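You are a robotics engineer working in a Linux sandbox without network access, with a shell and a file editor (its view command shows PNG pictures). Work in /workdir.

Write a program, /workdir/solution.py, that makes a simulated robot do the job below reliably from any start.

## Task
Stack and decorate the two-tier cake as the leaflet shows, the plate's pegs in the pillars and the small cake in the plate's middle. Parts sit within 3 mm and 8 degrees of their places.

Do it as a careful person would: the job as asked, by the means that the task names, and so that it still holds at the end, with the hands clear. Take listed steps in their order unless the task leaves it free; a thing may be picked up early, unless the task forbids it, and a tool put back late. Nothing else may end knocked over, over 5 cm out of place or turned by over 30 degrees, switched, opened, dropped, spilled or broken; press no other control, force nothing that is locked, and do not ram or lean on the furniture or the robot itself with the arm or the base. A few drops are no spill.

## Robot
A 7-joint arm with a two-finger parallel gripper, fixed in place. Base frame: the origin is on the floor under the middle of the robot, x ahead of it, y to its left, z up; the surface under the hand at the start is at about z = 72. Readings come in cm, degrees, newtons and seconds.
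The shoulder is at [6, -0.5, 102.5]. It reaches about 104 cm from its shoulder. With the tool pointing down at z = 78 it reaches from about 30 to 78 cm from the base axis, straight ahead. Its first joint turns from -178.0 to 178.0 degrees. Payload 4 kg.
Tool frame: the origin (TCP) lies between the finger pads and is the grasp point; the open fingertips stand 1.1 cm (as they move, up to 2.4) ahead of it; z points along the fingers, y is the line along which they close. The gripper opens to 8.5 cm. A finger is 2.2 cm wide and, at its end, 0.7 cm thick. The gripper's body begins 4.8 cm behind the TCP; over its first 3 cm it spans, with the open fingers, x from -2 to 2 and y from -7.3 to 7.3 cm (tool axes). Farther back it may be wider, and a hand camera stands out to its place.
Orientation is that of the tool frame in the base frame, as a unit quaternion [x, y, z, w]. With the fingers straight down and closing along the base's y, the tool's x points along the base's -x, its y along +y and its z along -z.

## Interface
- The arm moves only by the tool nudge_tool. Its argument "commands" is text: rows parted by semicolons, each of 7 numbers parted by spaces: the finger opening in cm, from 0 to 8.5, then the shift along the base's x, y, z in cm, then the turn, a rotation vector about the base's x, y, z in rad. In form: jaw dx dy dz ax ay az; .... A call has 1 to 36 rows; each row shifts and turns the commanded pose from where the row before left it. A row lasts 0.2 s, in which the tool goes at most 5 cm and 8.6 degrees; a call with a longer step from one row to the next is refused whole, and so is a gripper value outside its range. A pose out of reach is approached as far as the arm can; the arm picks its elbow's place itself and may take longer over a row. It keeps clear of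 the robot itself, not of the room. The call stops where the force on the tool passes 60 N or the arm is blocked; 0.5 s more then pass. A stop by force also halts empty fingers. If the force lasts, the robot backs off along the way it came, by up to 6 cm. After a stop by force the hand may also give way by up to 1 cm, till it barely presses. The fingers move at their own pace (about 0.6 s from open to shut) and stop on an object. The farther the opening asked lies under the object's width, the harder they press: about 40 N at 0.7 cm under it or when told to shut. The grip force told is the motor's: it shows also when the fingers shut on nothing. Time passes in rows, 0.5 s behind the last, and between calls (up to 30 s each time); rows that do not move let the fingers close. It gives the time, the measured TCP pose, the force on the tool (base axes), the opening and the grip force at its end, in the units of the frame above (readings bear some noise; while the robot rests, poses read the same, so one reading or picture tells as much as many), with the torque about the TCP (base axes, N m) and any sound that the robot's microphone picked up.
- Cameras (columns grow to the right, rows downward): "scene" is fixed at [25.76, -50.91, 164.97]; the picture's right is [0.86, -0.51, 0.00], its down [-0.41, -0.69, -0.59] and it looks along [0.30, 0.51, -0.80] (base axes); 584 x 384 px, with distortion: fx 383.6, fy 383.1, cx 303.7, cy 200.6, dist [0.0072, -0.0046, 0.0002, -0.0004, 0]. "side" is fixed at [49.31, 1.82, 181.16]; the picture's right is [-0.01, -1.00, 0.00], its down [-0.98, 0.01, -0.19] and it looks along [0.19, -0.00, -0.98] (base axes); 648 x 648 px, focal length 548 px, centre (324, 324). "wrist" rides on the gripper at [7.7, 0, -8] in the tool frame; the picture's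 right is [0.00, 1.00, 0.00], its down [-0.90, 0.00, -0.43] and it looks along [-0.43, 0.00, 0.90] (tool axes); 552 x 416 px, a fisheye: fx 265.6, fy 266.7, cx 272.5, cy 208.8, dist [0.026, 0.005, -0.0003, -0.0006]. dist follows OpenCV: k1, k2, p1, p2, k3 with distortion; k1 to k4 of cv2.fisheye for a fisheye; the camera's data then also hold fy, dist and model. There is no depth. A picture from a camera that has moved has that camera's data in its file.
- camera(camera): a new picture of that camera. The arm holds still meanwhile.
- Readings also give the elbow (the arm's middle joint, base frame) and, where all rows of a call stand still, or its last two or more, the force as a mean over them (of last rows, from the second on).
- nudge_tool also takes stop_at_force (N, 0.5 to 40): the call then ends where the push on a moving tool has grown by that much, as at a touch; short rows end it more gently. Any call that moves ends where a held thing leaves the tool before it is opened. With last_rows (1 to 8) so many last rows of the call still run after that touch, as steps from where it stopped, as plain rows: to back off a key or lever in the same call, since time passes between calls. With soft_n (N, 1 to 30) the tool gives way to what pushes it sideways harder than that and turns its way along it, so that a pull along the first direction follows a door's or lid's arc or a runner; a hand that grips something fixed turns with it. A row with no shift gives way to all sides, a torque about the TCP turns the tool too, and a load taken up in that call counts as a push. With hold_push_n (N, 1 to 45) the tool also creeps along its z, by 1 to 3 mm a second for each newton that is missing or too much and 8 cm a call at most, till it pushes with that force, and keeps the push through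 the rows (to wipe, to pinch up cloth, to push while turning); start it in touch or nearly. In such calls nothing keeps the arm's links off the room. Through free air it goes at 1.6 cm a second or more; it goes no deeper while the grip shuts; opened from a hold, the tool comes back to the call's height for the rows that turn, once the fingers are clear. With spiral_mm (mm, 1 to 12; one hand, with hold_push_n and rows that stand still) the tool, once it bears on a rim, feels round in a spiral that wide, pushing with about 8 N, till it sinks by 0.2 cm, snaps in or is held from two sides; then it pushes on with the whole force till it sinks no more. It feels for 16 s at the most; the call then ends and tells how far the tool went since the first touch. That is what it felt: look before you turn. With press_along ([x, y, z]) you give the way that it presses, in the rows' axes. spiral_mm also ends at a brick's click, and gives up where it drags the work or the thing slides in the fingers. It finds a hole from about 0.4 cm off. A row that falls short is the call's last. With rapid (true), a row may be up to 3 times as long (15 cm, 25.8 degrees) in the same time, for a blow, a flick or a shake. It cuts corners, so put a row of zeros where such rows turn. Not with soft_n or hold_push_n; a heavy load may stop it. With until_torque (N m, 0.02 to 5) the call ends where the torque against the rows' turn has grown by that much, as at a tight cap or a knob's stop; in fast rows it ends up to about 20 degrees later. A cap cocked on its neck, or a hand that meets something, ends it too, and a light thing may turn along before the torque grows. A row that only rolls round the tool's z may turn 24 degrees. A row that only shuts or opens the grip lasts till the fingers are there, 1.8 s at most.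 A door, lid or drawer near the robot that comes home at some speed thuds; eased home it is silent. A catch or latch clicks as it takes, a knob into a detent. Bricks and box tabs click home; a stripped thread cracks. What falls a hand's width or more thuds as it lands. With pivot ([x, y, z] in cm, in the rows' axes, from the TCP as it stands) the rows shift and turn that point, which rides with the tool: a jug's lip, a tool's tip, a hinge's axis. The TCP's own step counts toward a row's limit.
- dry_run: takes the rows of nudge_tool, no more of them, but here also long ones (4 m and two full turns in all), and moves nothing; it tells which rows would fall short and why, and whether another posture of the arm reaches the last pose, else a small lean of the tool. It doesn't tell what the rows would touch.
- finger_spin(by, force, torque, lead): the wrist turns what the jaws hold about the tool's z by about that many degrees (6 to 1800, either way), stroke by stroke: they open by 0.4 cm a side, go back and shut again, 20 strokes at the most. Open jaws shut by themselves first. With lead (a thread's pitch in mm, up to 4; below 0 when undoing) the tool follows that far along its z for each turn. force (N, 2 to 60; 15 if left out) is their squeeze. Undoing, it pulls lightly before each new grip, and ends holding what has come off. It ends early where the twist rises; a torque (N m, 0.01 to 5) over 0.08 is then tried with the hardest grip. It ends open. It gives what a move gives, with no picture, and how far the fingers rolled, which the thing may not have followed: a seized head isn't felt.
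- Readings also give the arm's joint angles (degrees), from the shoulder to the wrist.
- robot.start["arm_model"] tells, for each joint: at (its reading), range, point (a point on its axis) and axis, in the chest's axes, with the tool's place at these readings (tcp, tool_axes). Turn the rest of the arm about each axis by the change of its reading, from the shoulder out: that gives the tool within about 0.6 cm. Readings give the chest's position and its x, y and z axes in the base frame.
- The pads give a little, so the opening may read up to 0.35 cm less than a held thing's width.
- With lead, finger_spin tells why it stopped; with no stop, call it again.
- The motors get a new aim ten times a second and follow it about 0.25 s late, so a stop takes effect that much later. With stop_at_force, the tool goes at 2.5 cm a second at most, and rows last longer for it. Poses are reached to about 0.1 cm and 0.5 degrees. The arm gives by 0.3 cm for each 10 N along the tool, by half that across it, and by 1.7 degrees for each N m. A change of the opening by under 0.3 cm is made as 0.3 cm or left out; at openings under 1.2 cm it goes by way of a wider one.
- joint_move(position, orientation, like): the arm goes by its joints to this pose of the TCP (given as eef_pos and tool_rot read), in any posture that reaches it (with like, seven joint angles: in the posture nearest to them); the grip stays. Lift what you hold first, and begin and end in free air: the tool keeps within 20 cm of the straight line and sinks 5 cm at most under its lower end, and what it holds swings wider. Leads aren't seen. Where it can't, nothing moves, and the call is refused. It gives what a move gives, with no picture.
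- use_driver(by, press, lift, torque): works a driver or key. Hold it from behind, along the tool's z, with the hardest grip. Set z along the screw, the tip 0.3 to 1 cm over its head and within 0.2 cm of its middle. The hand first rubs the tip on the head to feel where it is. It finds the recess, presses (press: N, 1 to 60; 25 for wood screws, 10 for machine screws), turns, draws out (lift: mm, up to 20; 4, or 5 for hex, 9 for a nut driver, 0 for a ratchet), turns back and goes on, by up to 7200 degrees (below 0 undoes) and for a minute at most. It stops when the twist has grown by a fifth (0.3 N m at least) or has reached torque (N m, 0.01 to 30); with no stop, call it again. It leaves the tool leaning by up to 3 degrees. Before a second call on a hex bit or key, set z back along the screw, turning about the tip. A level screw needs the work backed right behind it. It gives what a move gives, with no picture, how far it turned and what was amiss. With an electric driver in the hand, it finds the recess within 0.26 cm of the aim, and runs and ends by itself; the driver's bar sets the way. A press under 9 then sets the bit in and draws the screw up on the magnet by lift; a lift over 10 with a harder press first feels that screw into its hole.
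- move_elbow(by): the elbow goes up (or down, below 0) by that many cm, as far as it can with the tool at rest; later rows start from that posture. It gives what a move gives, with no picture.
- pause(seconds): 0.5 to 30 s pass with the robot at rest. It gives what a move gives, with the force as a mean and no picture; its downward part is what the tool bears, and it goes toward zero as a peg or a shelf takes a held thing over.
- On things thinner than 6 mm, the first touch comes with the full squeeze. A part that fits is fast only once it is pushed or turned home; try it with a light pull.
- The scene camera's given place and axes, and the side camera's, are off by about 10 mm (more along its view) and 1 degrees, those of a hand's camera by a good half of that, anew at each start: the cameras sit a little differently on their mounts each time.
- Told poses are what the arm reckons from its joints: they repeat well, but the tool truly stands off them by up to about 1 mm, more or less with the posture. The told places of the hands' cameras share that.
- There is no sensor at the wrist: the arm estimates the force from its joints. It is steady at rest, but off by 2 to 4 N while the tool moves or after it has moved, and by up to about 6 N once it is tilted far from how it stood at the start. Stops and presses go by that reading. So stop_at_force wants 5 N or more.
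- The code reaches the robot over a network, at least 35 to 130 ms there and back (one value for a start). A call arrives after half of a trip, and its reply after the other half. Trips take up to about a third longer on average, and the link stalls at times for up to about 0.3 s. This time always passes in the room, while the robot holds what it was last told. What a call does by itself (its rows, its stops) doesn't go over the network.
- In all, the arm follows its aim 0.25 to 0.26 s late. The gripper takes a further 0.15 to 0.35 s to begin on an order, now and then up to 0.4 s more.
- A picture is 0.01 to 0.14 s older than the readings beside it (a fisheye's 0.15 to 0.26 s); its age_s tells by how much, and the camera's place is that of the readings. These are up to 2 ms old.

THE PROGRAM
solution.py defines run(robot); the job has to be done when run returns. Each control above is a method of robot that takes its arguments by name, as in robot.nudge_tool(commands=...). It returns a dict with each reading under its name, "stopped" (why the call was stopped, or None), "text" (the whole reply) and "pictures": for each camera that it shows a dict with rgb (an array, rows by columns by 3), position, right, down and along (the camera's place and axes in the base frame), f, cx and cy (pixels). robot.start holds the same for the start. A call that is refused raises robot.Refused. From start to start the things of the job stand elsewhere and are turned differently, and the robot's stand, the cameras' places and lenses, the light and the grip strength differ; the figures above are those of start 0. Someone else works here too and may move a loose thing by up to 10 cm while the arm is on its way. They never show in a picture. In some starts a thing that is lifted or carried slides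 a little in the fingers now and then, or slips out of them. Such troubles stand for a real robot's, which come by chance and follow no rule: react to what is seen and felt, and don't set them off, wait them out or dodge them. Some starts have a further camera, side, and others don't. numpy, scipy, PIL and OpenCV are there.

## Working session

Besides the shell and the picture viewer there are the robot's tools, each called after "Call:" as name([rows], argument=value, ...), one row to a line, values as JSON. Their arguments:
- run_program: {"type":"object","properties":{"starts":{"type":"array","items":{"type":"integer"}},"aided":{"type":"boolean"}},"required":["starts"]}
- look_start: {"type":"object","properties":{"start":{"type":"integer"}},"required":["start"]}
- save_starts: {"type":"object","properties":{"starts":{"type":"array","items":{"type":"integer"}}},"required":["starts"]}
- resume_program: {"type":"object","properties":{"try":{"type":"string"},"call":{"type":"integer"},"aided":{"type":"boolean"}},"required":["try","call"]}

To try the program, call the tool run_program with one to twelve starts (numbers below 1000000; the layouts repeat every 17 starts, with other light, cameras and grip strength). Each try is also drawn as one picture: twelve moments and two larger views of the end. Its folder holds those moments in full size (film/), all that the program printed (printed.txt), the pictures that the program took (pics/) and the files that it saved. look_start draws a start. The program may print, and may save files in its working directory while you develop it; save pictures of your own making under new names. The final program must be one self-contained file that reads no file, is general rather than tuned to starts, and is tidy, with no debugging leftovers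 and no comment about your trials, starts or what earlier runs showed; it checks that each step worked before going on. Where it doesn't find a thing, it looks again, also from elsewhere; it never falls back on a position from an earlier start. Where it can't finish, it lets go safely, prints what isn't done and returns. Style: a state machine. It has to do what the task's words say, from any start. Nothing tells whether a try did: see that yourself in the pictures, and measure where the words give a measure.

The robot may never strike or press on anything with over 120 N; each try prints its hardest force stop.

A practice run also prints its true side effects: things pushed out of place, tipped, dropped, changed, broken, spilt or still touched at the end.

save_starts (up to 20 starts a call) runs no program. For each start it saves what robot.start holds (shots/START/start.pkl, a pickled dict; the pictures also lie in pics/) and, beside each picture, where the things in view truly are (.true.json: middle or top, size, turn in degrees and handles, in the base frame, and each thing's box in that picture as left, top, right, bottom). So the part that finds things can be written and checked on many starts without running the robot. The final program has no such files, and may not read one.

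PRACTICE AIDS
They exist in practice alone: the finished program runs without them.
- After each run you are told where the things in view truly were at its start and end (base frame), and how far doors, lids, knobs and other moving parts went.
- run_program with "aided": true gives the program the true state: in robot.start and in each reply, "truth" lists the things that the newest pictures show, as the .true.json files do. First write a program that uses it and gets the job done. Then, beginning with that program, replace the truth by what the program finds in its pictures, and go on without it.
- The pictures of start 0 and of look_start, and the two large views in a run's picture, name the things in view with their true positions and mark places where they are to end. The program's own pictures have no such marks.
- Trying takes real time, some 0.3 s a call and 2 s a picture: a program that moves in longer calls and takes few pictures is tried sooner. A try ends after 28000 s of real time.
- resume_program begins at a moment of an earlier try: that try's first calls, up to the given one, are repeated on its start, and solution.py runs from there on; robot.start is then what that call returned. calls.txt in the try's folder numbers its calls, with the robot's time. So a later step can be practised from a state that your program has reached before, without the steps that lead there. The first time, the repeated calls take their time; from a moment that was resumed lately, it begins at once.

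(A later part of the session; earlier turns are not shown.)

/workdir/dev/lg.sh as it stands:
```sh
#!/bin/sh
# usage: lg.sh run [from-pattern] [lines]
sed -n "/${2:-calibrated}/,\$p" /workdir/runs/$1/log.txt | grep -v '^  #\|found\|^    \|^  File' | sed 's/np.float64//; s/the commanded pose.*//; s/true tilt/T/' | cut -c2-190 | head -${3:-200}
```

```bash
PRESS = {PILLAR: 0.8, ROSE: 0.8, WREATH: 0.6, HEART: 0.8}


def raised(tool, gaps, normal, floor):
    """The tool slid in the plane between its fingers till they stand above a floor at these openings."""
    balls = np.vstack([finger_balls(gap) for gap in gaps])
    lowest = (tool(balls[:, :3]) @ normal - balls[:, 3]).min()
    way = normal - tool.y * (tool.y @ normal)
    return tool.moved(way * max(floor - lowest, 0) / max(way @ normal, 0.2))


def backed(tool, distance):
    return tool.moved(-distance * tool.z)


@dataclass
class Pick:
    """A planned pick: the grip, the tool in the part's frame and the opening to come with."""
    grip: Grip
    pose: Pose
    opening: float
    cost: float


class Pincher(Handler):
    """Handles the rose, the pillars, the wreath and the heart."""
    APPROACH = 7.0

    def __init__(self, arm, scene, eyes):
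        super().__init__(arm, scene, eyes)
        self.grip = self.reference = None   # how the part is pinched; the view in which its hold was measured

    def _tool_for(self, part, pick):
        tool = part.pose * pick.pose
        floor = self.scene.floor_under(tool([0, 0, fingertip(pick.grip.width)]))
        return raised(tool, [pick.grip.width, pick.opening], UP, floor + 0.12)

    def _seat_costs(self, part, hold, width, seats):
        """The tracks (hover, seat, retreat) that put a part held so at each seat, and their costs."""
        tools = [seat * hold.inverse() for seat in seats]
        tracks = [[tool.moved(4 * UP - 2 * level(tool.z)), tool, backed(tool, 2.5), backed(tool, 6)] for tool in tools]
        edge_on = np.array([abs(seat.x[0]) for seat in seats]) * (part.kind is HEART)
        return tracks, self.arm.rate(tracks, self.scene.solids(part), hand_balls(width + 1.2), 0.05, 0.6) + edge_on

    def plan(self, part, to_place):
        """The best pick of a part, or None; with to_place, one from which it can be put in its place."""
        kind, picks = part.kind, []
        turns = azimuth_of(-UP @ part.pose.R) + np.arange(0, 360, 10)
        if kind is WREATH:
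            turns = range(18, 360, 36)
        elif kind is HEART:
            turns = (90, -90) if part.pose.z[2] > 0.8 else turns[:1]
        for grip in GRIPS[kind]:
            pose, placing = grip.pose(0), 0.0
            if to_place:
                pose = raised(pose, [grip.width], UP, 0.3 if kind is WREATH else SPIGOT + 0.4)
                hold = (upright((0, 0, 0), turns[0]) * pose).inverse()
                placing = self._seat_costs(part, hold, grip.width, self.scene.seats(kind))[1].min()
            picks += [Pick(grip, upright((0, 0, 0), turn) * pose, grip.width + slack, grip.cost + placing + 0.4 * (slack < 1))
                      for turn in turns for slack in (1.5, 0.8)
                      if np.isfinite(placing) and (part.pose.R @ heading(turn, grip.slant))[2] < 0.1]
        best = None
        for opening in {pick.opening for pick in picks}:
            group = [pick for pick in picks if pick.opening == opening]
            tools = [self._tool_for(part, pick) for pick in group]
            bites = np.array([pick.grip.bite(part.pose.inverse() * tool) for pick, tool in zip(group, tools)])
            tracks = [[backed(tool, self.APPROACH), backed(tool, 2), tool, tool.moved(4 * UP)] for tool in tools]
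            costs = self.arm.rate(tracks, self.scene.things(part), hand_balls(opening), -0.5 if kind is PILLAR else 0, 0.7)
            costs += [pick.cost + 3 * abs(tool.y[2]) for pick, tool in zip(group, tools)] + 4 * np.maximum(0.8 - bites, 0) ** 2
            costs[(bites < 0.1) | (hand_clearance(self.scene.room(), tools, hand_balls(opening)) < 0.05)] = np.inf
            for index in cheapest(costs, 1):
                if best is None or costs[index] < best.cost:
                    best = group[index]
                    best.cost = costs[index]
        return best

    def easiest(self, parts):
        return min(parts, key=lambda part: getattr(self.plan(part, True), 'cost', np.inf)) if parts[1:] else parts[0]

    def take(self, part, to_place):
        arm, scene = self.arm, self.scene
        views = self.eyes.locate(part)
        pick = to_place and self.plan(part, True) or self.plan(part, False)
        if pick is None:
            raise Setback(f'the {part.kind.name} cannot be reached')
        arm.set_jaw(pick.opening)
        tool = self._tool_for(part, pick)
        arm.travel([backed(tool, self.APPROACH), tool, tool.moved(4 * UP)], scene.solids())
        self._confirm_still_there(part, views)
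        tool = self._tool_for(part, pick)
        arm.line(backed(tool, 3.5), 10)
        if arm.feel(tool, 2.5, 9) and not arm.is_at(tool, 0.3, 2):
            raise Setback(f'the fingers met something beside the {part.kind.name}')
        arm.trim(tool, (0, 0, fingertip(pick.grip.width)))
        if not arm.pinch(pick.grip.width, PRESS[part.kind]):
            arm.set_jaw(pick.opening)
            raise Setback(f'the fingers missed the {part.kind.name}')
        self.grip = pick.grip
        self._holding(part, arm.pose.inverse() * part.pose)
        arm.way_out = tool.moved(6 * UP)
        arm.line(tool.moved(3 * UP), 4)
        arm.line(arm.way_out, 10)

    def measure(self):
        """Show the held part against the bare board and fit it there."""
        arm, kind = self.arm, self.scene.held.kind
        tools = [Pose(R=R) for turn in (0, 60, -60)
                 for R in (spin(UP, turn) @ arm.pose.R, axes(heading(turn, 70), heading(turn)))]
        points = self.hold(np.vstack([circle(radius, z, 4) for radius, *ends in kind.drums for z in ends]))
        view = self.eyes.look_from(*self.eyes.show_over_board(tools, points))
        if not arm.grips():
            raise Setback(f'the {kind.name} has slipped out')
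        leeway = np.array([0.4, 0.08, 0.4, 5 if kind is HEART else 1, 10, 2])
        best, best_share = None, 0.55
        for tilt, slide in itertools.product((0, 15, -15, 30, -30, 50, -50), (0, 0.8, -0.8)):
            guess = self.hold.turned(spin(EY, tilt), self.hold(self.grip.height * UP)).moved(slide * self.hold.z)
            pose, shares = fit(kind, view.tool * guess, [view], leeway, view.tool.R, (14, 9, 5, 3, 2.5))
            if shares[0] > best_share:
                best, best_share = view.tool.inverse() * pose, shares[0] + 0.03
            if best_share > 0.83:
                break
        if best is None:
            raise Setback(f'the {kind.name} is not seen between the fingers')
        self._holding(self.scene.held, best)
        self.reference = view

    def _has_shifted(self, view, pixels):
        return drift(self.scene.held.kind, self.hold, self.reference, view) > pixels

    def put(self):
        """Put the held part in its place and let go; False if the arm cannot get there with this hold."""
        arm, scene, eyes, part = self.arm, self.scene, self.eyes, self.scene.held
        tracks, costs = self._seat_costs(part, self.hold, arm.gap, scene.seats(part.kind))
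        if not cheapest(costs, 1):
            return False
        index = arm.travel_to_best(tracks, costs, scene.solids())
        view = eyes.look()
        if self._has_shifted(view, 2.5):
            raise Setback(f'the {part.kind.name} has slid in the fingers')
        if scene.base_of(part.kind) is scene.large:
            eyes.follow_holes(view)
        seat = scene.seats(part.kind)[index]
        tool = seat * self.hold.inverse()
        heights = (1.0, 0.5, 0.12) if part.kind is WREATH else (2.6, 2.2, 1.5, 0.7, 0.12)
        arm.way_out = tool.moved((heights[0] + 0.6) * UP)
        arm.line(arm.way_out, 8)
        arm.line(tool.moved(heights[0] * UP), 3)
        if arm.lower(tool, self.hold.p, heights) > 0.35 or self._has_shifted(eyes.look(), 7):
            raise Setback(f'the {part.kind.name} does not go in')
        part.pose, part.placed = seat, True
        self.let_go()
        return True

    def park(self):
        """Lay the held part on a free spot of the board."""
        arm, scene, part = self.arm, self.scene, self.scene.held
        for drop in (0.15, 0.7, 1.4):
            rests = [part.kind.resting((middle + drop) * UP, 0, tilt) * upright((0, 0, 0), roll)
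                     for tilt, middle, _ in part.kind.rests
                     for roll in range(0, 360 if tilt else 1, 180 if part.kind is HEART else 30)]
            rests = sorted(rests, key=lambda rest: (rest * self.hold.inverse()).z[2])[:2]
            seats = [upright(spot, yaw) * rest for spot in scene.free_spots() for yaw in range(0, 360, 30) for rest in rests]
            tracks, costs = self._seat_costs(part, self.hold, arm.gap, seats)
            if cheapest(costs, 1):
                break
        index = arm.travel_to_best(tracks, costs, scene.solids())
        arm.line(tracks[index][1].moved(UP), 6)
        arm.lower(tracks[index][1], self.hold.p, (1.0, 0.0), 0.8)
        part.pose = seats[index].moved(-drop * UP)
        self.let_go()

    def let_go(self):
        arm = self.arm
        arm.way_out = backed(arm.pose, 6)
        arm.set_jaw(self.grip.width + 1.2)
        self.forget()
        arm.rest()
        arm.line(backed(arm.pose, 2.5), 4)
        arm.line(arm.way_out, 10)
EOF
cat > src/74_plate.py <<'EOF'


class PlateTongs(Handler):
    """Handles the plate: one finger goes under its rim and one over it."""
    OPENING, THICKNESS = 1.4, 0.5
    RADIUS, REACH = 6.8, 6.05       # from the plate's middle to its rim, and to the fingertips that hold it
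    # How far the lower fingertip is past the rim, how far over the board, and the tool's pitch.
    WAY_IN = ((-3, 6, 32), (-1.2, 1.5, 32), (-1.2, 0, 32), (1.6, 0, 32))
    WAY_UP = ((1.6, 2, 24), (1.6, 5, 15), (1.6, 10, 0))

    def __init__(self, arm, scene, eyes):
        super().__init__(arm, scene, eyes)
        self.track = None       # the poses by which the plate was taken
        self.yaw = None         # how it was turned when it was last laid down; its pegs don't show on the board

    def _track(self, plate, azimuth, roll):
        rim = plate.pose(PEG * UP) - self.RADIUS * heading(azimuth)
        rim[2] -= (plate.pose.z @ -heading(azimuth)) * self.RADIUS + 0.24
        rim[2] = max(rim[2], self.scene.floor_under(rim + 1.2 * heading(azimuth)) + 0.76)
        tips = [rim + past * heading(azimuth) + over * UP for past, over, _ in self.WAY_IN + self.WAY_UP]
        return [Pose(tip - fingertip(self.OPENING) * heading(azimuth, pitch) + self.OPENING / 2 * heading(azimuth, pitch - 90),
                     axes(heading(azimuth, pitch), roll * heading(azimuth + 90)))
                for tip, (*_, pitch) in zip(tips, self.WAY_IN + self.WAY_UP)]

    def _nominal_hold(self, lifted, yaw):
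        """The hold of a plate that is turned so, with the tool level."""
        middle = lifted([0, 0, fingertip(self.THICKNESS) + self.REACH])
        return lifted.inverse() * upright(middle - (PEG + self.THICKNESS / 2) * UP, yaw)

    def _seat_costs(self, part, hold):
        """The tracks (hover, seat, retreat) that put the plate on the pillars, and their costs."""
        tools = [seat * hold.inverse() for seat in self.scene.seats(PLATE)]
        tracks = [[tool.moved(3 * UP), tool, tool.moved(-4 * unit(level(tool.z))), tool.moved(-8 * unit(level(tool.z)))]
                  for tool in tools]
        return tracks, self.arm.rate(tracks, self.scene.solids(part), hand_balls(self.THICKNESS), 0.22, 0.8)

    def _prospect(self, part, track):
        """What it will cost to put the plate that is taken on this track, for the turns that it may have."""
        yaws = [self.yaw] if self.yaw is not None else azimuth_of(track[-1].z) + np.array([-22, 0, 22])
        prospects = []
        for yaw in yaws:
            ends, costs = self._seat_costs(part, self._nominal_hold(track[-1], yaw))
            whole = [track + level_way(track[-1], end[0], 0, long_way, 7) + end for end in ends for long_way in (0, 1)]
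            prospects.append(min(8, (self.arm.strain(whole, self.scene.room())[0] + np.repeat(costs, 2)).min()))
        return np.mean(prospects)

    def take(self, part, to_place):
        arm, scene = self.arm, self.scene
        views = self.eyes.locate(part)
        ways = list(itertools.product(range(0, 360, 10), (1, -1)))
        tracks = [self._track(part, *way) for way in ways]
        costs = arm.rate(tracks, scene.things(part), hand_balls(self.OPENING), 0.3, 1.5)
        pushed = [part.pose.moved(heading(azimuth)) for azimuth, _ in ways]
        costs += 2 * (hand_clearance(scene.things(part), pushed, PLATE.balls(Pose())) < 0.2)
        costs += [np.clip(overhang(scene.board, pose.p) - max(overhang(scene.board, part.pose.p), -5.5), 0, 1) for pose in pushed]
        for index in np.flatnonzero(np.isfinite(costs)):
            costs[index] += self._prospect(part, tracks[index])
        arm.set_jaw(self.OPENING)
        way = ways[arm.travel_to_best(tracks, costs, scene.solids())]
        self._confirm_still_there(part, views)
        self.track, self.yaw = self._track(part, *way), None
        _, near, low, deep, *lifts = self.track
        tip = (0, 0, fingertip(self.OPENING))
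        arm.line(near, 8)
        arm.lower(low, tip, (1.5, 0.4, 0), 0.8)
        arm.line(arm.aim.moved(deep.p - low.p), 1.5)
        arm.set_jaw(0)
        if not self.holds():
            arm.set_jaw(self.OPENING)
            arm.line(low, 3)
            raise Setback('the fingers missed the plate')
        self._holding(part, self._nominal_hold(lifts[-1], 0))
        arm.way_out = lifts[-1]
        for pose, speed in zip(lifts, (2, 2.5, 4)):
            arm.line(pose, speed)

    def _fit_hold(self, view, hold, leeway):
        pose, shares = fit(PLATE, view.tool * hold, [view], np.array(leeway), view.tool.R, (7, 5, 3, 2.5))
        return shares[0], view.tool.inverse() * pose

    def measure(self):
        """Let the plate hang over the bare board, where its pegs show, and fit it there."""
        arm, scene = self.arm, self.scene
        azimuth = azimuth_of(np.cross(arm.pose.x, UP) * np.sign(arm.pose.y[2]))
        tools = [Pose(R=axes(heading(azimuth + turn, pitch), spin(UP, turn) @ arm.pose.x))
                 for turn in (0, 40, -40, 80, -80) for pitch in (70, 50)]
        poses, costs = self.eyes.show_over_board(tools, self.hold(circle(5, 0, 8)), (11, 14))
        tracks = [[pose] for pose in poses]
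        costs = costs + arm.rate(tracks, scene.solids(), arm.balls(), 1.5, 3)
        if arm.glide_to_best(tracks, costs, scene.solids()) is None:
            raise Setback('the plate cannot be shown to the camera')
        view = self.eyes.look()
        if not arm.grips():
            raise Setback('the plate has slipped out')
        share, hold = max((self._fit_hold(view, self.hold * upright((0, 0, 0), turn), (0.3, 0.2, 0.1, 3, 3, 2))
                           for turn in range(0, 90, 5)), key=lambda result: result[0])
        if share < 0.6:
            raise Setback('the plate is not seen between the fingers')
        self._holding(scene.held, hold)

    def put(self):
        arm, scene, eyes, part = self.arm, self.scene, self.eyes, self.scene.held
        index = arm.glide_to_best(*self._seat_costs(part, self.hold), scene.solids())
        if index is None:
            return False
        share, hold = self._fit_hold(eyes.look(), self.hold, (0.05, 0.05, 0.03, 2, 0.5, 1))
        self._holding(part, hold)
        seat = scene.seats(PLATE)[index]
        tool = seat * self.hold.inverse()
        arm.way_out = tool.moved(3 * UP)
        arm.line(tool.moved(1.8 * UP), 3)
        eyes.look()
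        left = arm.lower(tool, self.hold.p, (1.8, 1.2, 0.6, 0.08))
        view = eyes.look()
        share, hold = self._fit_hold(view, self.hold, (0.2, 0.2, 0.1, 4, 1, 3))
        if left > 0.35 or (view.tool * hold).p[2] > seat.p[2] + 0.35:
            raise Setback('the pegs do not go into the pillars')
        part.pose, part.placed = seat, True
        self.let_go()
        return True

    def park(self):
        """Lay the plate back where it was taken."""
        arm, part = self.arm, self.scene.held
        back = self.track[:len(self.WAY_IN) - 2:-1]
        if arm.glide_to_best([back], [0.0], self.scene.solids()) is None:
            raise Setback('the plate cannot be laid down')
        self.yaw = azimuth_of((arm.pose * self.hold).x)
        for pose, speed in zip(back[1:], (4, 2.5, 2)):
            arm.line(pose, speed)
        part.pose = upright(part.pose.p + unit(level(arm.pose.z)), self.yaw)
        self.let_go()

    def let_go(self):
        arm = self.arm
        away = -unit(level(arm.pose.z))
        arm.way_out = arm.pose.moved(8 * away + UP)
        arm.set_jaw(self.OPENING)
        self.forget()
        arm.rest()
        arm.line(arm.pose.moved(2.5 * away), 2.5)
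        arm.line(arm.way_out, 8)
EOF
cat > src/78_fork.py <<'EOF'


class CakeFork(Handler):
    """Handles the small cake, which is soft and a little wider than the open jaws.

    The open fingers, pointing down, push it like a fork and slide up to its widest place when a holder stops it.
    They get off it by squeezing it lightly and drawing back while it recovers.
    """
    HEIGHT = 3.6                            # of the TCP over the cake's foot
    CLEAR, TOUCH, DEEP = 5.0, 3.15, 0.5     # from the TCP to the cake's axis
    STOP = 6.5                              # from a holder to the axis of the cake that touches it
    SQUEEZE = (8.2, 7.9)

    def _tool(self, foot, azimuth, behind):
        return Pose(foot + self.HEIGHT * UP - behind * heading(azimuth), axes(-UP, heading(azimuth)))

    def _see(self, part, view=None):
        """Follow the cake by the hole in its top; gives how far ahead of the TCP its axis is."""
        offset = dot_offsets(view or self.eyes.look(), part.top[None], 3.0)[0]
        if np.isnan(offset[0]):
            raise Setback('the small cake is not seen between the fingers')
        part.pose = part.pose.moved(offset)
        return (part.pose.p - self.arm.pose.p) @ self.arm.pose.x

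    def _lane(self, part):
        """The best way to push the cake to a holder: the tool's track and the loose parts on it."""
        scene, lanes = self.scene, []
        foot = level(part.pose.p) + BOARD_TOP * UP
        others = [other for other in scene.parts if not other.placed and other is not part]
        for holder in scene.holders:
            azimuth = azimuth_of(holder.pose.p - foot)
            stop = holder.pose.p - self.STOP * heading(azimuth)
            start, end = self._tool(foot, azimuth, self.CLEAR), self._tool(stop, azimuth, self.DEEP)
            track = [start.moved(7 * UP), start, start.towards(end, 0.5), end, end.moved(8 * UP)]
            swept = [start.towards(end, share) for share in np.linspace(0, 1, 16)]
            cakes = [Pose(point) for point in np.linspace(foot, stop, 16)]

            def room(solids):
                return min(hand_clearance(solids, swept, hand_balls(JAW_OPEN)).min(),
                           hand_clearance(solids, cakes[1:], SMALL.balls(Pose())).min())

            blockers = [other for other in others if room(other.kind.solids(other.pose)) < 0.4]
            if room(scene.things(part, holder, *others)) > 0:
                cost = self.arm.strain([track], scene.room())[0][0] + norm(stop - foot) / 15 + 3 * len(blockers)
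                lanes += [(cost, track, blockers)] * bool(np.isfinite(cost))
        if not lanes:
            raise Setback('the small cake cannot be pushed to a holder')
        return min(lanes, key=lambda lane: lane[0])[1:]

    def blockers(self, part):
        return self._lane(part)[1]

    def take(self, part, to_place):
        arm, scene = self.arm, self.scene
        views = self.eyes.locate(part)
        track, blockers = self._lane(part)
        if blockers:
            raise Setback('something lies in the way of the small cake')
        arm.set_jaw(JAW_OPEN)
        arm.travel(track, scene.solids())
        self._confirm_still_there(part, views)
        _, start, _, end, _ = self._lane(part)[0]
        arm.line(start, 8)
        arm.line(end.moved(-self.TOUCH * end.x), 3)
        part.pose = Pose(level(arm.pose.p) + self.TOUCH * end.x + BOARD_TOP * UP)
        ahead = self._see(part)
        self._holding(part, arm.pose.inverse() * part.pose)
        arm.way_out = None
        for _ in range(10):
            if ahead < self.DEEP + 0.15:
                break
            arm.line(arm.aim.moved(min(0.7, ahead - self.DEEP + 0.1) * end.x), 1.3)
            ahead = self._see(part)
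        arm.line(arm.aim.moved(-0.5 * end.x), 1.3)
        if self._see(part) > self.DEEP + 0.6:
            self.let_go()
            raise Setback('the fingers do not get round the small cake')
        self._holding(part, arm.pose.inverse() * part.pose)
        for opening in self.SQUEEZE:
            arm.set_jaw(opening)
        arm.way_out = arm.pose.moved(6 * UP)
        arm.line(arm.pose.moved(3 * UP), 2.5)
        arm.line(arm.way_out, 6)

    def _fit_hold(self, view):
        pose, shares = fit(SMALL, view.tool * self.hold, [view], np.array([0.4, 0.1, 0.5, 2, 4, 0.001]), view.tool.R)
        return view.tool.inverse() * pose if shares[0] > 0.4 else None

    def holds(self):
        return self._fit_hold(self.eyes.look()) is not None

    def measure(self):
        hold = self._fit_hold(self.eyes.look())
        if hold is None:
            raise Setback('the small cake is not seen between the fingers')
        self._holding(self.scene.held, hold)

    def _set_down(self, feet):
        """Carry the cake to the easiest of some places and lower it there; False if none can be reached."""
        arm, scene, part = self.arm, self.scene, self.scene.held
        tools = [Pose(foot - R @ self.hold.p, R) for foot in feet
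                 for R in (axes(-UP, heading(azimuth)) for azimuth in range(0, 360, 15))]
        tracks = [[tool.moved(3 * UP), tool, tool.moved(-6 * tool.x)] for tool in tools]
        costs = arm.rate(tracks, scene.solids(part), hand_balls(JAW_OPEN), 0.5, 1.5)
        index = arm.glide_to_best(tracks, costs + [norm(arm.pose.turn_to(tool)) for tool in tools], scene.solids())
        if index is None:
            return False
        foot = tools[index](self.hold.p)
        self.measure()
        arm.line(Pose(foot - tools[index].R @ self.hold.p - 0.1 * UP, tools[index].R), 1.5)
        part.pose = Pose(foot)
        self.let_go()
        return True

    def put(self):
        part = self.scene.held
        part.placed = self._set_down([self.scene.seats(SMALL)[0].p])
        return part.placed

    def park(self):
        if not self._set_down(self.scene.free_spots(4)):
            raise Setback('the small cake cannot be set down')

    def let_go(self):
        arm, part = self.arm, self.scene.held
        home, way = part.pose.p, unit(level(arm.pose.x))
        arm.way_out = None
        arm.set_jaw(JAW_OPEN)
        ahead = self._see(part)
        for _ in range(8):
            if ahead > self.TOUCH:
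                break
            arm.line(arm.aim.moved(np.clip((home - part.pose.p) @ way + 0.5, 0, 3) * way), 1.5)
            for opening in (*self.SQUEEZE, 7.6):
                arm.set_jaw(opening)
            arm.rows([(JAW_OPEN, -3 * way, np.zeros(3))])
            ahead = self._see(part)
        else:
            raise Setback('the fingers do not come off the small cake')
        self.forget()
        arm.line(arm.aim.moved(min(ahead - self.CLEAR, 0) * way), 3)
        arm.line(arm.aim.moved(4 * UP), 8)

    def check(self, part):
        """Measure the cake against the plate's rim and push it to the middle."""
        arm, scene, eyes, plate = self.arm, self.scene, self.eyes, self.scene.base_of(SMALL)
        for _ in range(5):
            view = eyes.look_at(part.top, 14, ignore=[part])
            pose, shares = fit(PLATE, plate.pose, [view], np.array([0.5, 0.5, 0.05, 0.1, 0.1, 0.001]))
            scene.move_tower(scene.large.pose.moved(level(pose.p - plate.pose.p)))
            self._see(part, view)
            miss = level(plate.pose.p - part.pose.p)
            if norm(miss) < 0.12:
                return
            self._push(part, miss)
        raise Setback('the small cake is not in the middle of the plate')

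    def _push(self, part, shift):
        arm, azimuth, way = self.arm, azimuth_of(shift), unit(shift)
        goal, start = part.pose.p + shift, self._tool(part.pose.p, azimuth, self.CLEAR)
        arm.travel([start.moved(5 * UP), start, start.moved(shift + 3 * way)], self.scene.solids())
        arm.line(start, 6)
        arm.line(self._tool(goal, azimuth, self.TOUCH + 0.1), 1.5)
        for _ in range(8):
            ahead = self._see(part)
            left = (goal - part.pose.p) @ way
            if left < 0.04 or ahead < 2.2:
                break
            arm.line(arm.aim.moved(max(left, 0.1) * way), 1)
        arm.line(arm.aim.moved(-2 * way), 3)
        arm.line(arm.aim.moved(5 * UP), 8)
EOF
cat > src/90_job.py <<'EOF'


# ---------------------------------------------------------------------- the job

class Job:
    """The state machine: each state does its work and gives the next state, or None at the end."""
    ORDER = (ROSE, PILLAR, PLATE, SMALL, WREATH, HEART)
    PATIENCE = 8        # setbacks in a row after which the job is given up

    def __init__(self, robot):
        self.robot = robot
        self.arm, self.scene = Arm(robot), Scene()
        self.eyes = Eyes(self.arm, self.scene)
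        tools = self.arm, self.scene, self.eyes
        self.handlers = dict.fromkeys(self.ORDER, Pincher(*tools)) | {PLATE: PlateTongs(*tools), SMALL: CakeFork(*tools)}
        self.part, self.to_place = None, True       # the part at hand, and whether it goes to its place or aside
        self.setbacks = self.attempts = 0

    @property
    def handler(self):
        return self.handlers[self.part.kind]

    def missing(self):
        """The kinds of parts that are not all placed, in the leaflet's order."""
        return [kind for kind in self.ORDER if len(self.scene.placed(kind)) < self.scene.WANTED[kind]]

    def run(self):
        state = self.survey
        while state:
            try:
                state = state()
            except (Setback, self.robot.Refused) as trouble:
                print(f'Setback: {trouble}.')
                self.setbacks += 1
                state = self.recover if self.setbacks < self.PATIENCE else self.give_up

    def survey(self):
        self.eyes.survey()
        return self.choose

    def choose(self):
        """Choose the next part by the leaflet, or one that is in its way."""
        if not self.missing():
            return self.finish
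        kind = self.missing()[0]
        if not self.scene.loose(kind):
            raise Setback(f'no {kind.name} is seen')
        part = self.handlers[kind].easiest(self.scene.loose(kind))
        blockers = self.handlers[kind].blockers(part)
        self.part, self.to_place = (blockers[0], False) if blockers else (part, True)
        return self.take

    def take(self):
        self.attempts = 0
        self.handler.take(self.part, self.to_place)
        return self.measure

    def measure(self):
        """Find how the part sits in the hand."""
        self.attempts += 1
        self.handler.measure()
        return self.put if self.to_place else self.park

    def put(self):
        return self.check if self.handler.put() else self.park

    def park(self):
        """Lay the part aside, to take it anew later."""
        self.handler.park()
        self.setbacks += self.to_place
        return self.choose if self.setbacks < self.PATIENCE else self.give_up

    def check(self):
        self.handler.check(self.part)
        self.setbacks = 0
        return self.choose

    def recover(self):
        """Get the hand into free air; then go on with the part if it is still held, else look again."""
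        way_out, self.arm.way_out = self.arm.way_out, None
        if way_out:
            self.arm.line(way_out, 4)
        if self.scene.held:
            if self.handler.holds():
                return self.measure if self.attempts < 4 else self.park
            self.handler.forget()
        return self.survey

    def give_up(self):
        print('Not done: ' + ', '.join(kind.name for kind in self.missing()) + '.')

    def finish(self):
        print('The cake is stacked and decorated.')


def run(robot):
    Job(robot).run()
EOF
python3 - <<'EOF'
import sys; sys.path.insert(0,'/workdir/dev')
from ed import *
between('dev/hooks.py',"_hook(Pincher, 'take'","_hook(Arm, 'pinch'","""for _n in ('survey', 'take', 'measure', 'put', 'park', 'check', 'recover'):
    _hook(Job, _n, before=lambda s, _n=_n: log('@ ==', _n, s.part and s.part.kind.name, s.part and s.part.middle, f'call {len(_SPY[0].trace)} pic {_SPY[0].npic}'))
_hook(Pincher, 'plan', after=lambda s, r, p, seats: log('@   plan', p.kind.name, p.middle, bool(seats), r and (r.grip.height, r.grip.slant, r.opening, round(r.cost, 2))))
_hook(Arm, 'lower', after=lambda s, r, *a: log('@   lower left %.2f' % r, s.force, s.stopped and s.stopped[:40]))
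_hook(Arm, 'glide_to_best', after=lambda s, r, t, c, *a: log('@   glide', r, r is not None and round(c[r], 2), s.pose.p, 'z', s.pose.z, 'x', s.pose.x, 'q', np.degrees(s.q).round()))
_hook(CakeFork, '_see', after=lambda s, r, p, *a: log('@   see ahead %.2f gap %.2f/%.1f' % (r, s.arm.gap, s.arm.squeeze), s.arm.force, _err(SMALL, p.pose)))
_hook(Handler, '_holding', after=lambda s, r, p, h: log('@   hold', p.kind.name, h(p.kind.height / 2 * UP), 'z', h.z, 'x', h.x, _err(p.kind, s.arm.pose * h), 'my yaw %.1f' % azimuth_of((s.arm.pose * h).x)))
_drift = drift
def drift(*a):
    r = _drift(*a); log('@   drift %.1f' % r); return r
""")
sub('dev/hooks.py',"""_hook(Arm, 'feel', after=lambda s, r, goal, *a, **k: log('@   feel', r, 'off', s.pose.p - goal.p, s.force, s.stopped))""","""_hook(Arm, 'feel', after=lambda s, r, goal, *a, **k: r and log('@   feel', r, 'off', s.pose.p - goal.p, s.force, s.stopped[:50]))""")
sub('dev/hooks.py',"""log('@     flat' if p is not pose else '@     NOT flat', _err(kind, p)); return p""","""p is pose and log('@     NOT flat', _err(kind, p)); return p""")
sub('dev/t_plan.py',"def show(p)","def turned_seats(place, yaws): return [upright(place, y) for y in yaws]\ndef show(p)")
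EOF
cat > dev/t_plan2.py <<'EOF'
import sys; sys.path.insert(0,'/workdir/dev')
from t_plan import *
def stage(job,upto):
    s=job.scene
    for k in Job.ORDER:
        if k is upto: return
        while s.loose(k):
            p=s.loose(k)[0]; p.pose=s.seats(k)[0]; p.placed=True
if __name__=='__main__':
  for i in eval(sys.argv[1]):
    job=world(i); s=job.scene; arm=job.arm; t0=time.time()
    while len(s.loose(PILLAR))<4: s.parts.append(Part(PILLAR,Pose()))
    stage(job,PLATE); H=job.handlers[PLATE]; part=s.loose(PLATE)[0]
    ways=list(itertools.product(range(0,360,10),(1,-1))); tracks=[H._track(part,*w) for w in ways]
    costs=arm.rate(tracks,s.things(part),hand_balls(1.4),0.3,1.5); ok=np.flatnonzero(np.isfinite(costs)); out=f'{i} n{len(ok)} '
    tot={j:costs[j]+H._prospect(part,tracks[j]) for j in ok}; j=min(tot,key=tot.get); out+=f'first {ways[j]} {costs[j]:.1f} {tot[j]:.1f} {time.time()-t0:.0f}s known:'
    for y in range(0,90,30):
        H.yaw=y; tot={j:costs[j]+H._prospect(part,tracks[j]) for j in ok}; j=min(tot,key=tot.get); out+=f' {ways[j]}{tot[j]:.1f}'
    stage(job,SMALL)
    try:
        tr_,bl=job.handlers[SMALL]._lane(s.loose(SMALL)[0]); out+=f' | lane az {azimuth_of(tr_[0].x):.0f} len {norm(tr_[1].p-tr_[3].p):.0f} {[b.kind.name for b in bl]}'
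    except Setback as e: out+=' | '+str(e)
    print(out,flush=True)
EOF
sh dev/build.sh && python3 dev/t_plan2.py "range(17)"
```

```text
2065 solution.py
0 n26 first (310, 1) 0.2 3.6 2s known: (340, 1)1.8 (320, 1)1.1 (310, -1)1.7 | lane az 78 len 21 []
1 n16 first (310, -1) 0.2 3.6 1s known: (290, 1)1.1 (320, -1)0.8 (340, -1)1.8 | lane az 56 len 19 []
2 n16 first (330, -1) 0.2 3.7 1s known: (0, -1)2.6 (320, -1)0.7 (350, -1)0.8 | lane az 86 len 11 []
3 n18 first (300, -1) 0.2 3.4 1s known: (290, -1)1.1 (320, -1)0.8 (330, -1)1.4 | lane az 39 len 10 ['heart']
4 n20 first (320, 1) 0.3 5.9 1s known: (10, 1)2.4 (320, 1)0.9 (350, -1)1.2 | lane az 49 len 13 []
5 n16 first (310, 1) 0.3 5.8 1s known: (290, 1)1.1 (320, 1)0.9 (340, 1)1.6 | lane az 45 len 14 []
6 n18 first (300, -1) 0.2 3.2 1s known: (290, -1)0.9 (300, -1)0.6 (320, -1)1.0 | lane az 66 len 13 ['heart']
7 n18 first (320, -1) 0.3 5.9 1s known: (300, 1)3.3 (320, 1)1.1 (350, -1)1.4 | lane az 21 len 6 []
8 n16 first (310, 1) 0.2 3.7 1s known: (290, 1)1.8 (320, 1)0.7 (340, 1)1.2 | lane az 46 len 6 []
9 n16 first (310, 1) 0.2 4.1 1s known: (300, 1)2.8 (320, 1)0.8 (340, 1)1.3 | lane az 37 len 17 []
10 n22 first (320, 1) 0.2 4.3 2s known: (300, 1)2.8 (320, 1)1.0 (350, 1)1.6 | lane az 63 len 15 []
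11 n20 first (310, 1) 0.3 3.9 2s known: (290, 1)1.2 (320, -1)0.9 (340, 1)1.5 | lane az 23 len 13 []
12 n18 first (300, 1) 0.2 5.8 1s known: (290, 1)1.0 (320, 1)0.8 (340, 1)1.7 | lane az 84 len 15 ['heart']
13 n22 first (310, 1) 0.2 4.0 1s known: (80, 1)1.8 (90, 1)2.7 (310, 1)1.5 | lane az 51 len 19 []
14 n16 first (310, -1) 0.2 3.4 1s known: (290, -1)1.2 (320, -1)0.8 (330, -1)1.2 | lane az 49 len 17 []
15 n19 first (320, -1) 0.2 5.8 1s known: (300, 1)4.1 (320, 1)1.0 (350, -1)1.2 | lane az 50 len 14 []
16 n20 first (290, 1) 0.2 3.3 1s known: (290, 1)0.7 (310, 1)0.7 (330, 1)1.9 | lane az 69 len 13 ['heart']
```

Call:
run_program(starts=[4,14], aided=true)

```text
start 4: the program ran to its end; ended at 880 s after 670 calls; force stops 0; side effects: cake upper is still touched; picture: runs/029_start4/film.png
truly, at the start (base frame, cm): large iced cake middle [64.9, 2.2, 76.8], turned 95.0 degrees; cake pillar middle [64.6, 15.9, 74.1], turned 74.0 degrees; cake pillar middle [67.9, 21.6, 74.1], turned -25.0 degrees; cake pillar middle [71.6, 21.5, 77.2], turned -89.0 degrees; cake pillar middle [47.2, 0.9, 74.1], turned 178.0 degrees; sugar rose middle [52.0, -12.4, 75.3], turned -89.0 degrees; separator plate middle [54.7, 31.0, 73.7], turned 114.0 degrees; small iced cake middle [52.6, -24.1, 75.6], turned 60.0 degrees; sugar wreath middle [70.8, -32.1, 73.6], turned 119.0 degrees; heart topper middle [68.9, -13.0, 73.7], turned 39.0 degrees; green prep board middle [62.4, 1.8, 73.6], turned -89.0 degrees
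truly, at the end (base frame, cm): large iced cake middle [65.1, 2.6, 76.8], turned 95.0 degrees; cake pillar middle [61.5, 5.7, 82.7], turned 88.0 degrees; cake pillar middle [62.0, -1.1, 82.7], turned 104.0 degrees; cake pillar middle [68.2, 6.2, 82.7], turned 170.0 degrees; cake pillar middle [68.8, -0.5, 82.7], turned -164.0 degrees; sugar rose middle [65.1, 2.6, 81.0], turned -94.0 degrees; separator plate middle [65.1, 2.6, 86.4], turned 95.0 degrees; small iced cake middle [51.6, -19.1, 92.6], turned 42.0 degrees; sugar wreath middle [71.0, -31.8, 73.6], turned 119.0 degrees; heart topper middle [69.1, -12.7, 73.7], turned 39.0 degrees; green prep board middle [62.6, 2.3, 73.6], turned -89.0 degrees; sugared doughnut middle [62.8, -56.9, 88.8]; cooking apple middle [57.1, -52.4, 66.6], turned -8.0 degrees; sugared doughnut middle [72.0, -57.1, 88.8]; pasta roller crank middle [95.3, -24.5, 92.8], turned to -0.0 degrees (shut 0.0, open 360.0)
truly, parts that move: pasta roller crank turns from 0 (shut) to 360 (open) degrees: -0 at the start, -0 to -0 on the way, -0 at the end; pasta roller front roll turns from 0 (shut) to 360 (open) degrees: 0 at the start, 0 to 0 on the way, 0 at the end; pasta roller back roll turns from 0 (shut) to 360 (open) degrees: -0 at the start, -0 to -0 on the way, -0 at the end; cooking apple basket slides from 0 (shut) to 250 (open) mm: 0 at the start, 0 to 0 on the way, 0 at the end
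Setback: the small cake is not seen between the fingers.
Setback: no small cake is seen.
Setback: no small cake is seen.
Setback: no small cake is seen.
Setback: no small cake is seen.
Setback: no small cake is seen.
Setback: no small cake is seen.
Setback: no small cake is seen.
Not done: small cake, wreath, heart.

start 14: the program ran to its end; ended at 1046 s after 697 calls; force stops 0; side effects: cake prep board is still touched; picture: runs/029_start14/film.png
truly, at the start (base frame, cm): large iced cake middle [51.9, -7.7, 76.8], turned -90.0 degrees; cake pillar middle [62.5, 7.8, 74.1], turned 138.0 degrees; cake pillar middle [64.3, 17.9, 77.2], turned -90.0 degrees; cake pillar middle [59.3, 26.7, 74.0], turned -177.0 degrees; cake pillar middle [59.8, 19.0, 74.1], turned -28.0 degrees; sugar rose middle [52.0, -33.4, 75.3], turned 98.0 degrees; separator plate middle [42.9, 18.3, 73.7], turned 124.0 degrees; small iced cake middle [40.4, -37.2, 75.6], turned -153.0 degrees; sugar wreath middle [59.2, -31.4, 73.6], turned -45.0 degrees; heart topper middle [64.0, -22.1, 76.9], turned -90.0 degrees; green prep board middle [53.4, -7.7, 73.6], turned -90.0 degrees; two-tier cake leaflet middle [88.6, -1.9, 100.6], turned -90.0 degrees
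truly, at the end (base frame, cm): large iced cake middle [52.0, -7.6, 76.8], turned -90.0 degrees; cake pillar middle [62.5, 7.8, 74.1], turned 138.0 degrees; cake pillar middle [55.3, -4.2, 82.7], turned -180.0 degrees; cake pillar middle [48.6, -11.0, 82.7], turned 109.0 degrees; cake pillar middle [55.4, -11.0, 82.7], turned -146.0 degrees; sugar rose middle [52.0, -7.7, 81.0], turned 151.0 degrees; separator plate middle [42.9, 18.3, 73.7], turned 124.0 degrees; small iced cake middle [40.4, -37.2, 75.6], turned -153.0 degrees; sugar wreath middle [59.2, -31.4, 73.6], turned -45.0 degrees; heart topper middle [64.0, -22.1, 76.9], turned -90.0 degrees; green prep board middle [53.4, -7.7, 73.6], turned -90.0 degrees; two-tier cake leaflet middle [88.6, -1.9, 100.6], turned -90.0 degrees; white prep board middle [56.0, -10.0, 43.7], turned -90.0 degrees
truly, parts that move: pasta roller crank turns from 0 (shut) to 360 (open) degrees: -0 at the start, -0 to -0 on the way, -0 at the end
Setback: the pillar does not go in.
Setback: the pillar does not go in.
Setback: the pillar has slid in the fingers.
Setback: the fingers met something beside the pillar.
Setback: the fingers met something beside the pillar.
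Setback: the fingers met something beside the pillar.
Setback: the fingers met something beside the pillar.
Setback: the fingers met something beside the pillar.
Setback: the fingers met something beside the pillar.
Setback: the fingers met something beside the pillar.
Setback: the fingers met something beside the pillar.
Not done: pillar, separator plate, small cake, wreath, heart.
```

```bash
cd /workdir; sh dev/lg.sh 029_start4 "== take separator" 200 | awk '/fit separator plate pics \[[0-9]*\] /{n++; if(n>3 && n<18) next} {print}' | sed 's/separator //; s/small cake/small/' | cut -c1-175 | head -62
```

```text
 == take plate [54.73 31.02 73.82] call 367 pic 53
   fit plate pics [53, 54] shares [0.88 0.99] moved [ 0.03 -0.03 -0.02] turn 1.4 at [54.76 30.99 73.79] tilt 1 err [ 0.06 -0.01  0.09] T 0 yaw 114.0
   fit plate pics [53, 54, 55] shares [0.88 0.99 0.91] moved [0.   0.01 0.06] turn 0.5 at [54.76 30.99 73.81] tilt 0 err [ 0.06 -0.01  0.11] T 0 yaw 114.0
   lower left -0.06 [-1.3 -2.4  1.9] None
   hold plate [ 0.   -0.5   8.49] z [0. 1. 0.] x [0.64 0.   0.77] at [54.71 30.9  70.75] tilt 32 err [ 0.01 -0.1  -2.95] T 0 yaw 114.0 my yaw 4.7
 == measure plate [54.76 30.96 73.75] call 391 pic 56
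   glide 332 1.23 [52.64 34.59 91.31] z [ 0.49 -0.41 -0.77] x [0.64 0.77 0.  ] q [ 54.  46.  -4.  76.  46.  71. -28.]
   fit plate pics [56] shares [0.73] moved [ 0.14 -0.1   0.07] turn 1.0 at [56.69 31.24 84.56] tilt 49 err [ 0.09 -0.06 -0.04] T 49 yaw 103.0
   fit plate pics [56] shares [0.77] moved [ 0.15 -0.11  0.07] turn 1.0 at [56.7  31.23 84.57] tilt 49 err [ 0.1  -0.07 -0.03] T 49 yaw 103.0
   fit plate pics [56] shares [0.77] moved [ 0.15 -0.12  0.07] turn 1.0 at [56.69 31.22 84.57] tilt 49 err [ 0.09 -0.08 -0.03] T 49 yaw 103.0
   fit plate pics [56] shares [0.7] moved [ 0.12 -0.08  0.07] turn 1.0 at [56.66 31.26 84.57] tilt 49 err [ 0.06 -0.04 -0.03] T 49 yaw 103.0
   hold plate [-0.05 -0.29  8.55] z [-0.    1.   -0.02] x [0.88 0.01 0.47] at [56.67 31.17 84.59] tilt 49 err [ 0.07 -0.13 -0.01] T 49 yaw 103.0 my yaw 30.8
 == put plate [54.76 30.96 73.75] call 407 pic 57
   glide 0 0.91 [60.52  9.33 89.92] z [ 0.54 -0.84 -0.02] x [0.84 0.54 0.  ] q [ 54.  68.  19.  89.  69.  80. -62.]
   fit plate pics [57] shares [0.52] moved [-0.01 -0.01 -0.02] turn 0.5 at [65.03  2.11 89.52] tilt 0 err [ 0.03 -0.09  0.22] T 1 yaw 96.0
   hold plate [-0.06 -0.3   8.55] z [ 0.01  1.   -0.02] x [0.88 0.   0.47] at [65.03  2.11 89.52] tilt 0 err [ 0.03 -0.09  0.22] T 1 yaw 96.0 my yaw 4.7
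   lower left 0.10 [-4.  -1.3  2.7] None
   fit plate pics [59] shares [0.61] moved [0.08 0.03 0.06] turn 0.5 at [65.01  2.12 86.64] tilt 1 err [ 0.11 -0.08  0.14] T 0 yaw 95.0
 == check plate [64.95  2.16 86.52] call 438 pic 60
   fit plate pics [60, 61] shares [0.7  0.91] moved [-0.03 -0.02 -0.  ] turn 1.0 at [64.92  2.14 86.51] tilt 1 err [ 0.02 -0.06  0.11] T 0 yaw 95.0
 == take small [ 52.66 -24.11  75.72] call 449 pic 62
   fit small pics [62, 63] shares [0.99 0.85] moved [-0.   -0.02 -0.02] turn 0.6 at [ 52.65 -24.13  75.7 ] tilt 1 err [ 0.05 -0.03  0.1 ] T 0 yaw 60.0
   fit small pics [62, 63, 64] shares [0.98 0.85 1.  ] moved [-0.   -0.01  0.04] turn 1.0 at [ 52.65 -24.15  75.69] tilt 1 err [ 0.05 -0.05  0.09] T 0 yaw 60.0
   dots pic 65 z 78.3 [[-0.08, -0.2]]
   see ahead 3.02 gap 8.48/0.4 [ 0.5 -1.9 -0.3] at [ 57.42 -18.68  75.65] tilt 0 err [ 0.02 -0.08  0.05] T 0 yaw 65.0
   hold small [3.   0.06 0.93] z [-0.01  0.   -1.  ] x [ 0.65  0.76 -0.  ] at [ 57.42 -18.68  75.65] tilt 0 err [ 0.02 -0.08  0.05] T 0 yaw 65.0 my yaw -0.0
   dots pic 66 z 78.3 [[0.43, 0.58]]
   see ahead 3.05 gap 8.48/0.0 [-0.3 -3.2  0.1] at [ 57.86 -18.1   75.65] tilt 0 err [-0.04 -0.1   0.05] T 0 yaw 65.0
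   dots pic 67 z 78.3 [[0.34, 0.17]]
   see ahead 2.89 gap 8.55/1.5 [-2.3 -4.2 -0.8] at [ 58.2  -17.94  75.65] tilt 0 err [-0.   -0.14 -0.05] T 0 yaw 66.0
   dots pic 68 z 78.3 [[0.5, 0.3]]
   see ahead 2.29 gap 8.55/1.7 [-3.2 -7.   0.3] at [ 58.69 -17.63  75.65] tilt 0 err [-0.01 -0.33 -0.05] T 1 yaw 68.0
   dots pic 69 z 78.3 [[0.05, 0.11]]
   see ahead 1.79 gap 8.55/1.7 [-1.9 -7.7  0. ] at [ 58.74 -17.52  75.65] tilt 0 err [ 0.04 -0.32 -0.05] T 0 yaw 72.0
   dots pic 70 z 78.3 [[-0.53, -0.01]]
   see ahead 0.20 gap 8.51/1.7 [ 0.2 -2.6  1.6] at [ 58.21 -17.53  75.65] tilt 0 err [ 0.01 -0.13  0.05] T 0 yaw 76.0
   dots pic 71 z 78.3 [[-0.6, -0.87]]
   see ahead 0.26 gap 8.51/1.0 [ 0.3 -0.3 -2.2] at [ 57.61 -18.4   75.65] tilt 0 err [ 0.01 -0.2   0.05] T 0 yaw 76.0
   hold small [0.26 0.03 0.98] z [-0. -0. -1.] x [ 0.65  0.76 -0.  ] at [ 57.61 -18.4   75.65] tilt 0 err [ 0.01 -0.2   0.05] T 0 yaw 76.0 my yaw 0.0
 == measure small [ 57.61 -18.4   75.65] call 490 pic 72
   fit small pics [72] shares [0.15] moved [ 0.09  0.11 -0.48] turn 3.7 at [ 57.69 -18.31  81.28] tilt 4 err [ 0.09 -0.01 -0.42] T 0 yaw 77.0
 SETBACK the small is not seen between the fingers
RINT Setback: the small is not seen between the fingers.
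 == recover small [ 57.61 -18.4   75.65] call 492 pic 73
   fit small pics [73] shares [0.15] moved [ 0.13  0.12 -0.4 ] turn 4.1 at [ 57.73 -18.3   81.37] tilt 4 err [ 0.13 -0.   -0.33] T 0 yaw 77.0
 == survey small [ 57.61 -18.4   75.65] call 495 pic 74
   fit large cake pics [77, 76, 78, 79] shares [0.38 0.49 0.44 0.45] moved [0.24 0.44 0.21] turn 0.1 at [65.15  2.63 77.11] tilt 0 err [0.05 0.03 0.31] T 0 yaw 95.0
 SETBACK no small is seen
RINT Setback: no small is seen.
 == recover small [ 57.61 -18.4   75.65] call 521 pic 80
 == survey small [ 57.61 -18.4   75.65] call 522 pic 80
   fit large cake pics [83, 82, 80, 84] shares [0.24 0.71 0.33 0.45] moved [ 0.07 -0.05  0.2 ] turn 0.1 at [65.22  2.58 77.1 ] tilt 0 err [ 0.12 -0.02  0.3 ] T 0 yaw 95.0
 SETBACK no small is seen
RINT Setback: no small is seen.
 == recover small [ 57.61 -18.4   75.65] call 546 pic 86
 == survey small [ 57.61 -18.4   75.65] call 547 pic 86
   fit large cake pics [89, 88, 86, 90] shares [0.26 0.81 0.4  0.39] moved [ 0.03 -0.06  0.17] turn 0.0 at [65.18  2.57 77.08] tilt 0 err [ 0.08 -0.03  0.28] T 0 yaw 95.0
 SETBACK no small is seen
RINT Setback: no small is seen.
 == recover small [ 57.61 -18.4   75.65] call 571 pic 92
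 == survey small [ 57.61 -18.4   75.65] call 572 pic 92
   fit large cake pics [95, 94, 96, 97] shares [0.36 0.46 0.43 0.49] moved [0.01 0.01 0.21] turn 0.1 at [65.16  2.63 77.12] tilt 0 err [0.06 0.03 0.32] T 0 yaw 95.0
```

```bash
cd /workdir && sh dev/lg.sh 029_start14 "== take pillar" 300 | grep -v "plan\|flat\|fit pillar pics \[[0-9]*, " | cut -c1-165 | head -62 | tail -52
```

```text
   lower left 1.59 [-2.1 -5.1  3.5] stopped in row 12: the force on the tool
 SETBACK the pillar does not go in
RINT Setback: the pillar does not go in.
 == recover pillar [59.74 19.02 74.15] call 164 pic 26
 == measure pillar [59.74 19.02 74.15] call 166 pic 26
   fit pillar pics [26] shares [0.79] moved [0.01 0.09 0.11] turn 0.8 at [65.63 -7.92 85.17] tilt 1 err [ 0.03 -0.02  0.17] T 1 yaw -146.0
   fit pillar pics [26] shares [0.79] moved [ 0.01  0.08 -0.65] turn 1.0 at [65.63 -7.94 85.21] tilt 1 err [ 0.03 -0.04  0.21] T 1 yaw -146.0
   fit pillar pics [26] shares [0.78] moved [0.01 0.11 0.86] turn 0.6 at [65.63 -7.9  85.13] tilt 1 err [ 0.03 -0.    0.13] T 1 yaw -146.0
   fit pillar pics [26] shares [0.8] moved [0.01 0.09 0.1 ] turn 11.7 at [65.63 -7.77 85.19] tilt 3 err [0.03 0.13 0.19] T 1 yaw -146.0
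   fit pillar pics [26] shares [0.82] moved [ 0.01  0.23 -0.6 ] turn 8.5 at [65.63 -7.64 85.28] tilt 7 err [0.03 0.26 0.28] T 1 yaw -146.0
   hold pillar [ 0.1  -0.01  2.14] z [ 0.8 -0.  -0.6] x [-0. -1.  0.] at [65.63 -7.64 85.28] tilt 7 err [0.03 0.26 0.28] T 1 yaw -146.0 my yaw 180.0
 == put pillar [59.74 19.02 74.15] call 172 pic 27
   drift 0.0
   dots pic 27 z 80.8 [[-0.03, -0.01], [-0.02, -0.01], [-0.02, 0.0], -]
   feel True off [ 0.02 -0.08  0.48] [-1.9 -2.7  3.5] stopped in row 7: the force on the tool changed by
   lower left 2.00 [-1.9 -2.7  3.5] stopped in row 7: the force on the tool 
 SETBACK the pillar does not go in
RINT Setback: the pillar does not go in.
 == recover pillar [59.74 19.02 74.15] call 186 pic 28
 == measure pillar [59.74 19.02 74.15] call 188 pic 28
   fit pillar pics [28] shares [0.81] moved [ 0.02 -0.31 -0.1 ] turn 7.0 at [65.42 -7.23 84.94] tilt 7 err [ 0.02 -0.03  0.04] T 8 yaw -145.0
   hold pillar [-0.17  0.    1.96] z [ 0.87  0.   -0.5 ] x [ 0. -1. -0.] at [65.42 -7.23 84.94] tilt 7 err [ 0.02 -0.03  0.04] T 8 yaw -145.0 my yaw -179.1
 == put pillar [59.74 19.02 74.15] call 194 pic 29
   drift 0.0
   dots pic 29 z 80.8 [[0.02, 0.15], [0.01, 0.02], [0.0, 0.02], -]
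   lower left 0.14 [-2.2 -3.5  3.1] None
   drift 0.0
 == check pillar [ 55.35 -11.02  82.75] call 217 pic 31
   dots pic 31 z 86.8 [[0.03, -0.01]]
   dots pic 32 z 86.8 [[0.14, 0.03]]
 == take pillar [64.2  17.92 77.28] call 227 pic 33
   pinch True 1.63 27.0
   hold pillar [-0.52 -0.03  1.64] z [ 0.87  0.01 -0.5 ] x [ 0.49 -0.23  0.84] at [64.25 17.94 77.25] tilt 0 err [-0.05  0.04  0.05] T 0 yaw -90.0 my yaw 0.4
 == measure pillar [64.25 17.94 77.25] call 250 pic 36
   fit pillar pics [36] shares [1.] moved [-0.06  0.    0.02] turn 0.1 at [54.9  16.99 80.1 ] tilt 0 err [-0.1  -0.01  0.1 ] T 0 yaw -90.0
   hold pillar [-0.53 -0.02  1.58] z [ 0.87  0.01 -0.5 ] x [ 0.49 -0.22  0.84] at [54.9  16.99 80.1 ] tilt 0 err [-0.1  -0.01  0.1 ] T 0 yaw -90.0 my yaw 0.2
 == put pillar [64.25 17.94 77.25] call 254 pic 37
   drift 0.0
   dots pic 37 z 80.8 [-, [0.03, 0.06], [0.03, 0.06]]
   lower left 0.09 [-0.9 -2.1 -1.2] None
   drift 0.0
 == check pillar [55.34 -4.16 82.75] call 280 pic 39
   dots pic 39 z 86.8 [[-0.04, 0.06]]
   dots pic 40 z 86.8 [[0.09, -0.01]]
 == take pillar [59.14 26.89 74.15] call 290 pic 41
   pinch True 1.63 27.0
   hold pillar [-0.74 -0.02  1.92] z [ 0.96 -0.   -0.26] x [-0. -1. -0.] at [59.1  26.78 74.15] tilt 91 err [0.   0.08 0.15] T 96 yaw -176.0 my yaw -178.0
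 == measure pillar [59.1  26.78 74.15] call 313 pic 44
   fit pillar pics [44] shares [1.] moved [-0.    0.03 -0.02] turn 4.9 at [57.07 27.05 80.01] tilt 95 err [-0.03  0.05  0.21] T 96 yaw -177.0
   hold pillar [-0.7  -0.03  1.94] z [ 0.98  0.   -0.18] x [ 0. -1. -0.] at [57.07 27.05 80.01] tilt 95 err [-0.03  0.05  0.21] T 96 yaw -177.0 my yaw -178.3
 == put pillar [59.1  26.78 74.15] call 316 pic 45
   drift inf
```

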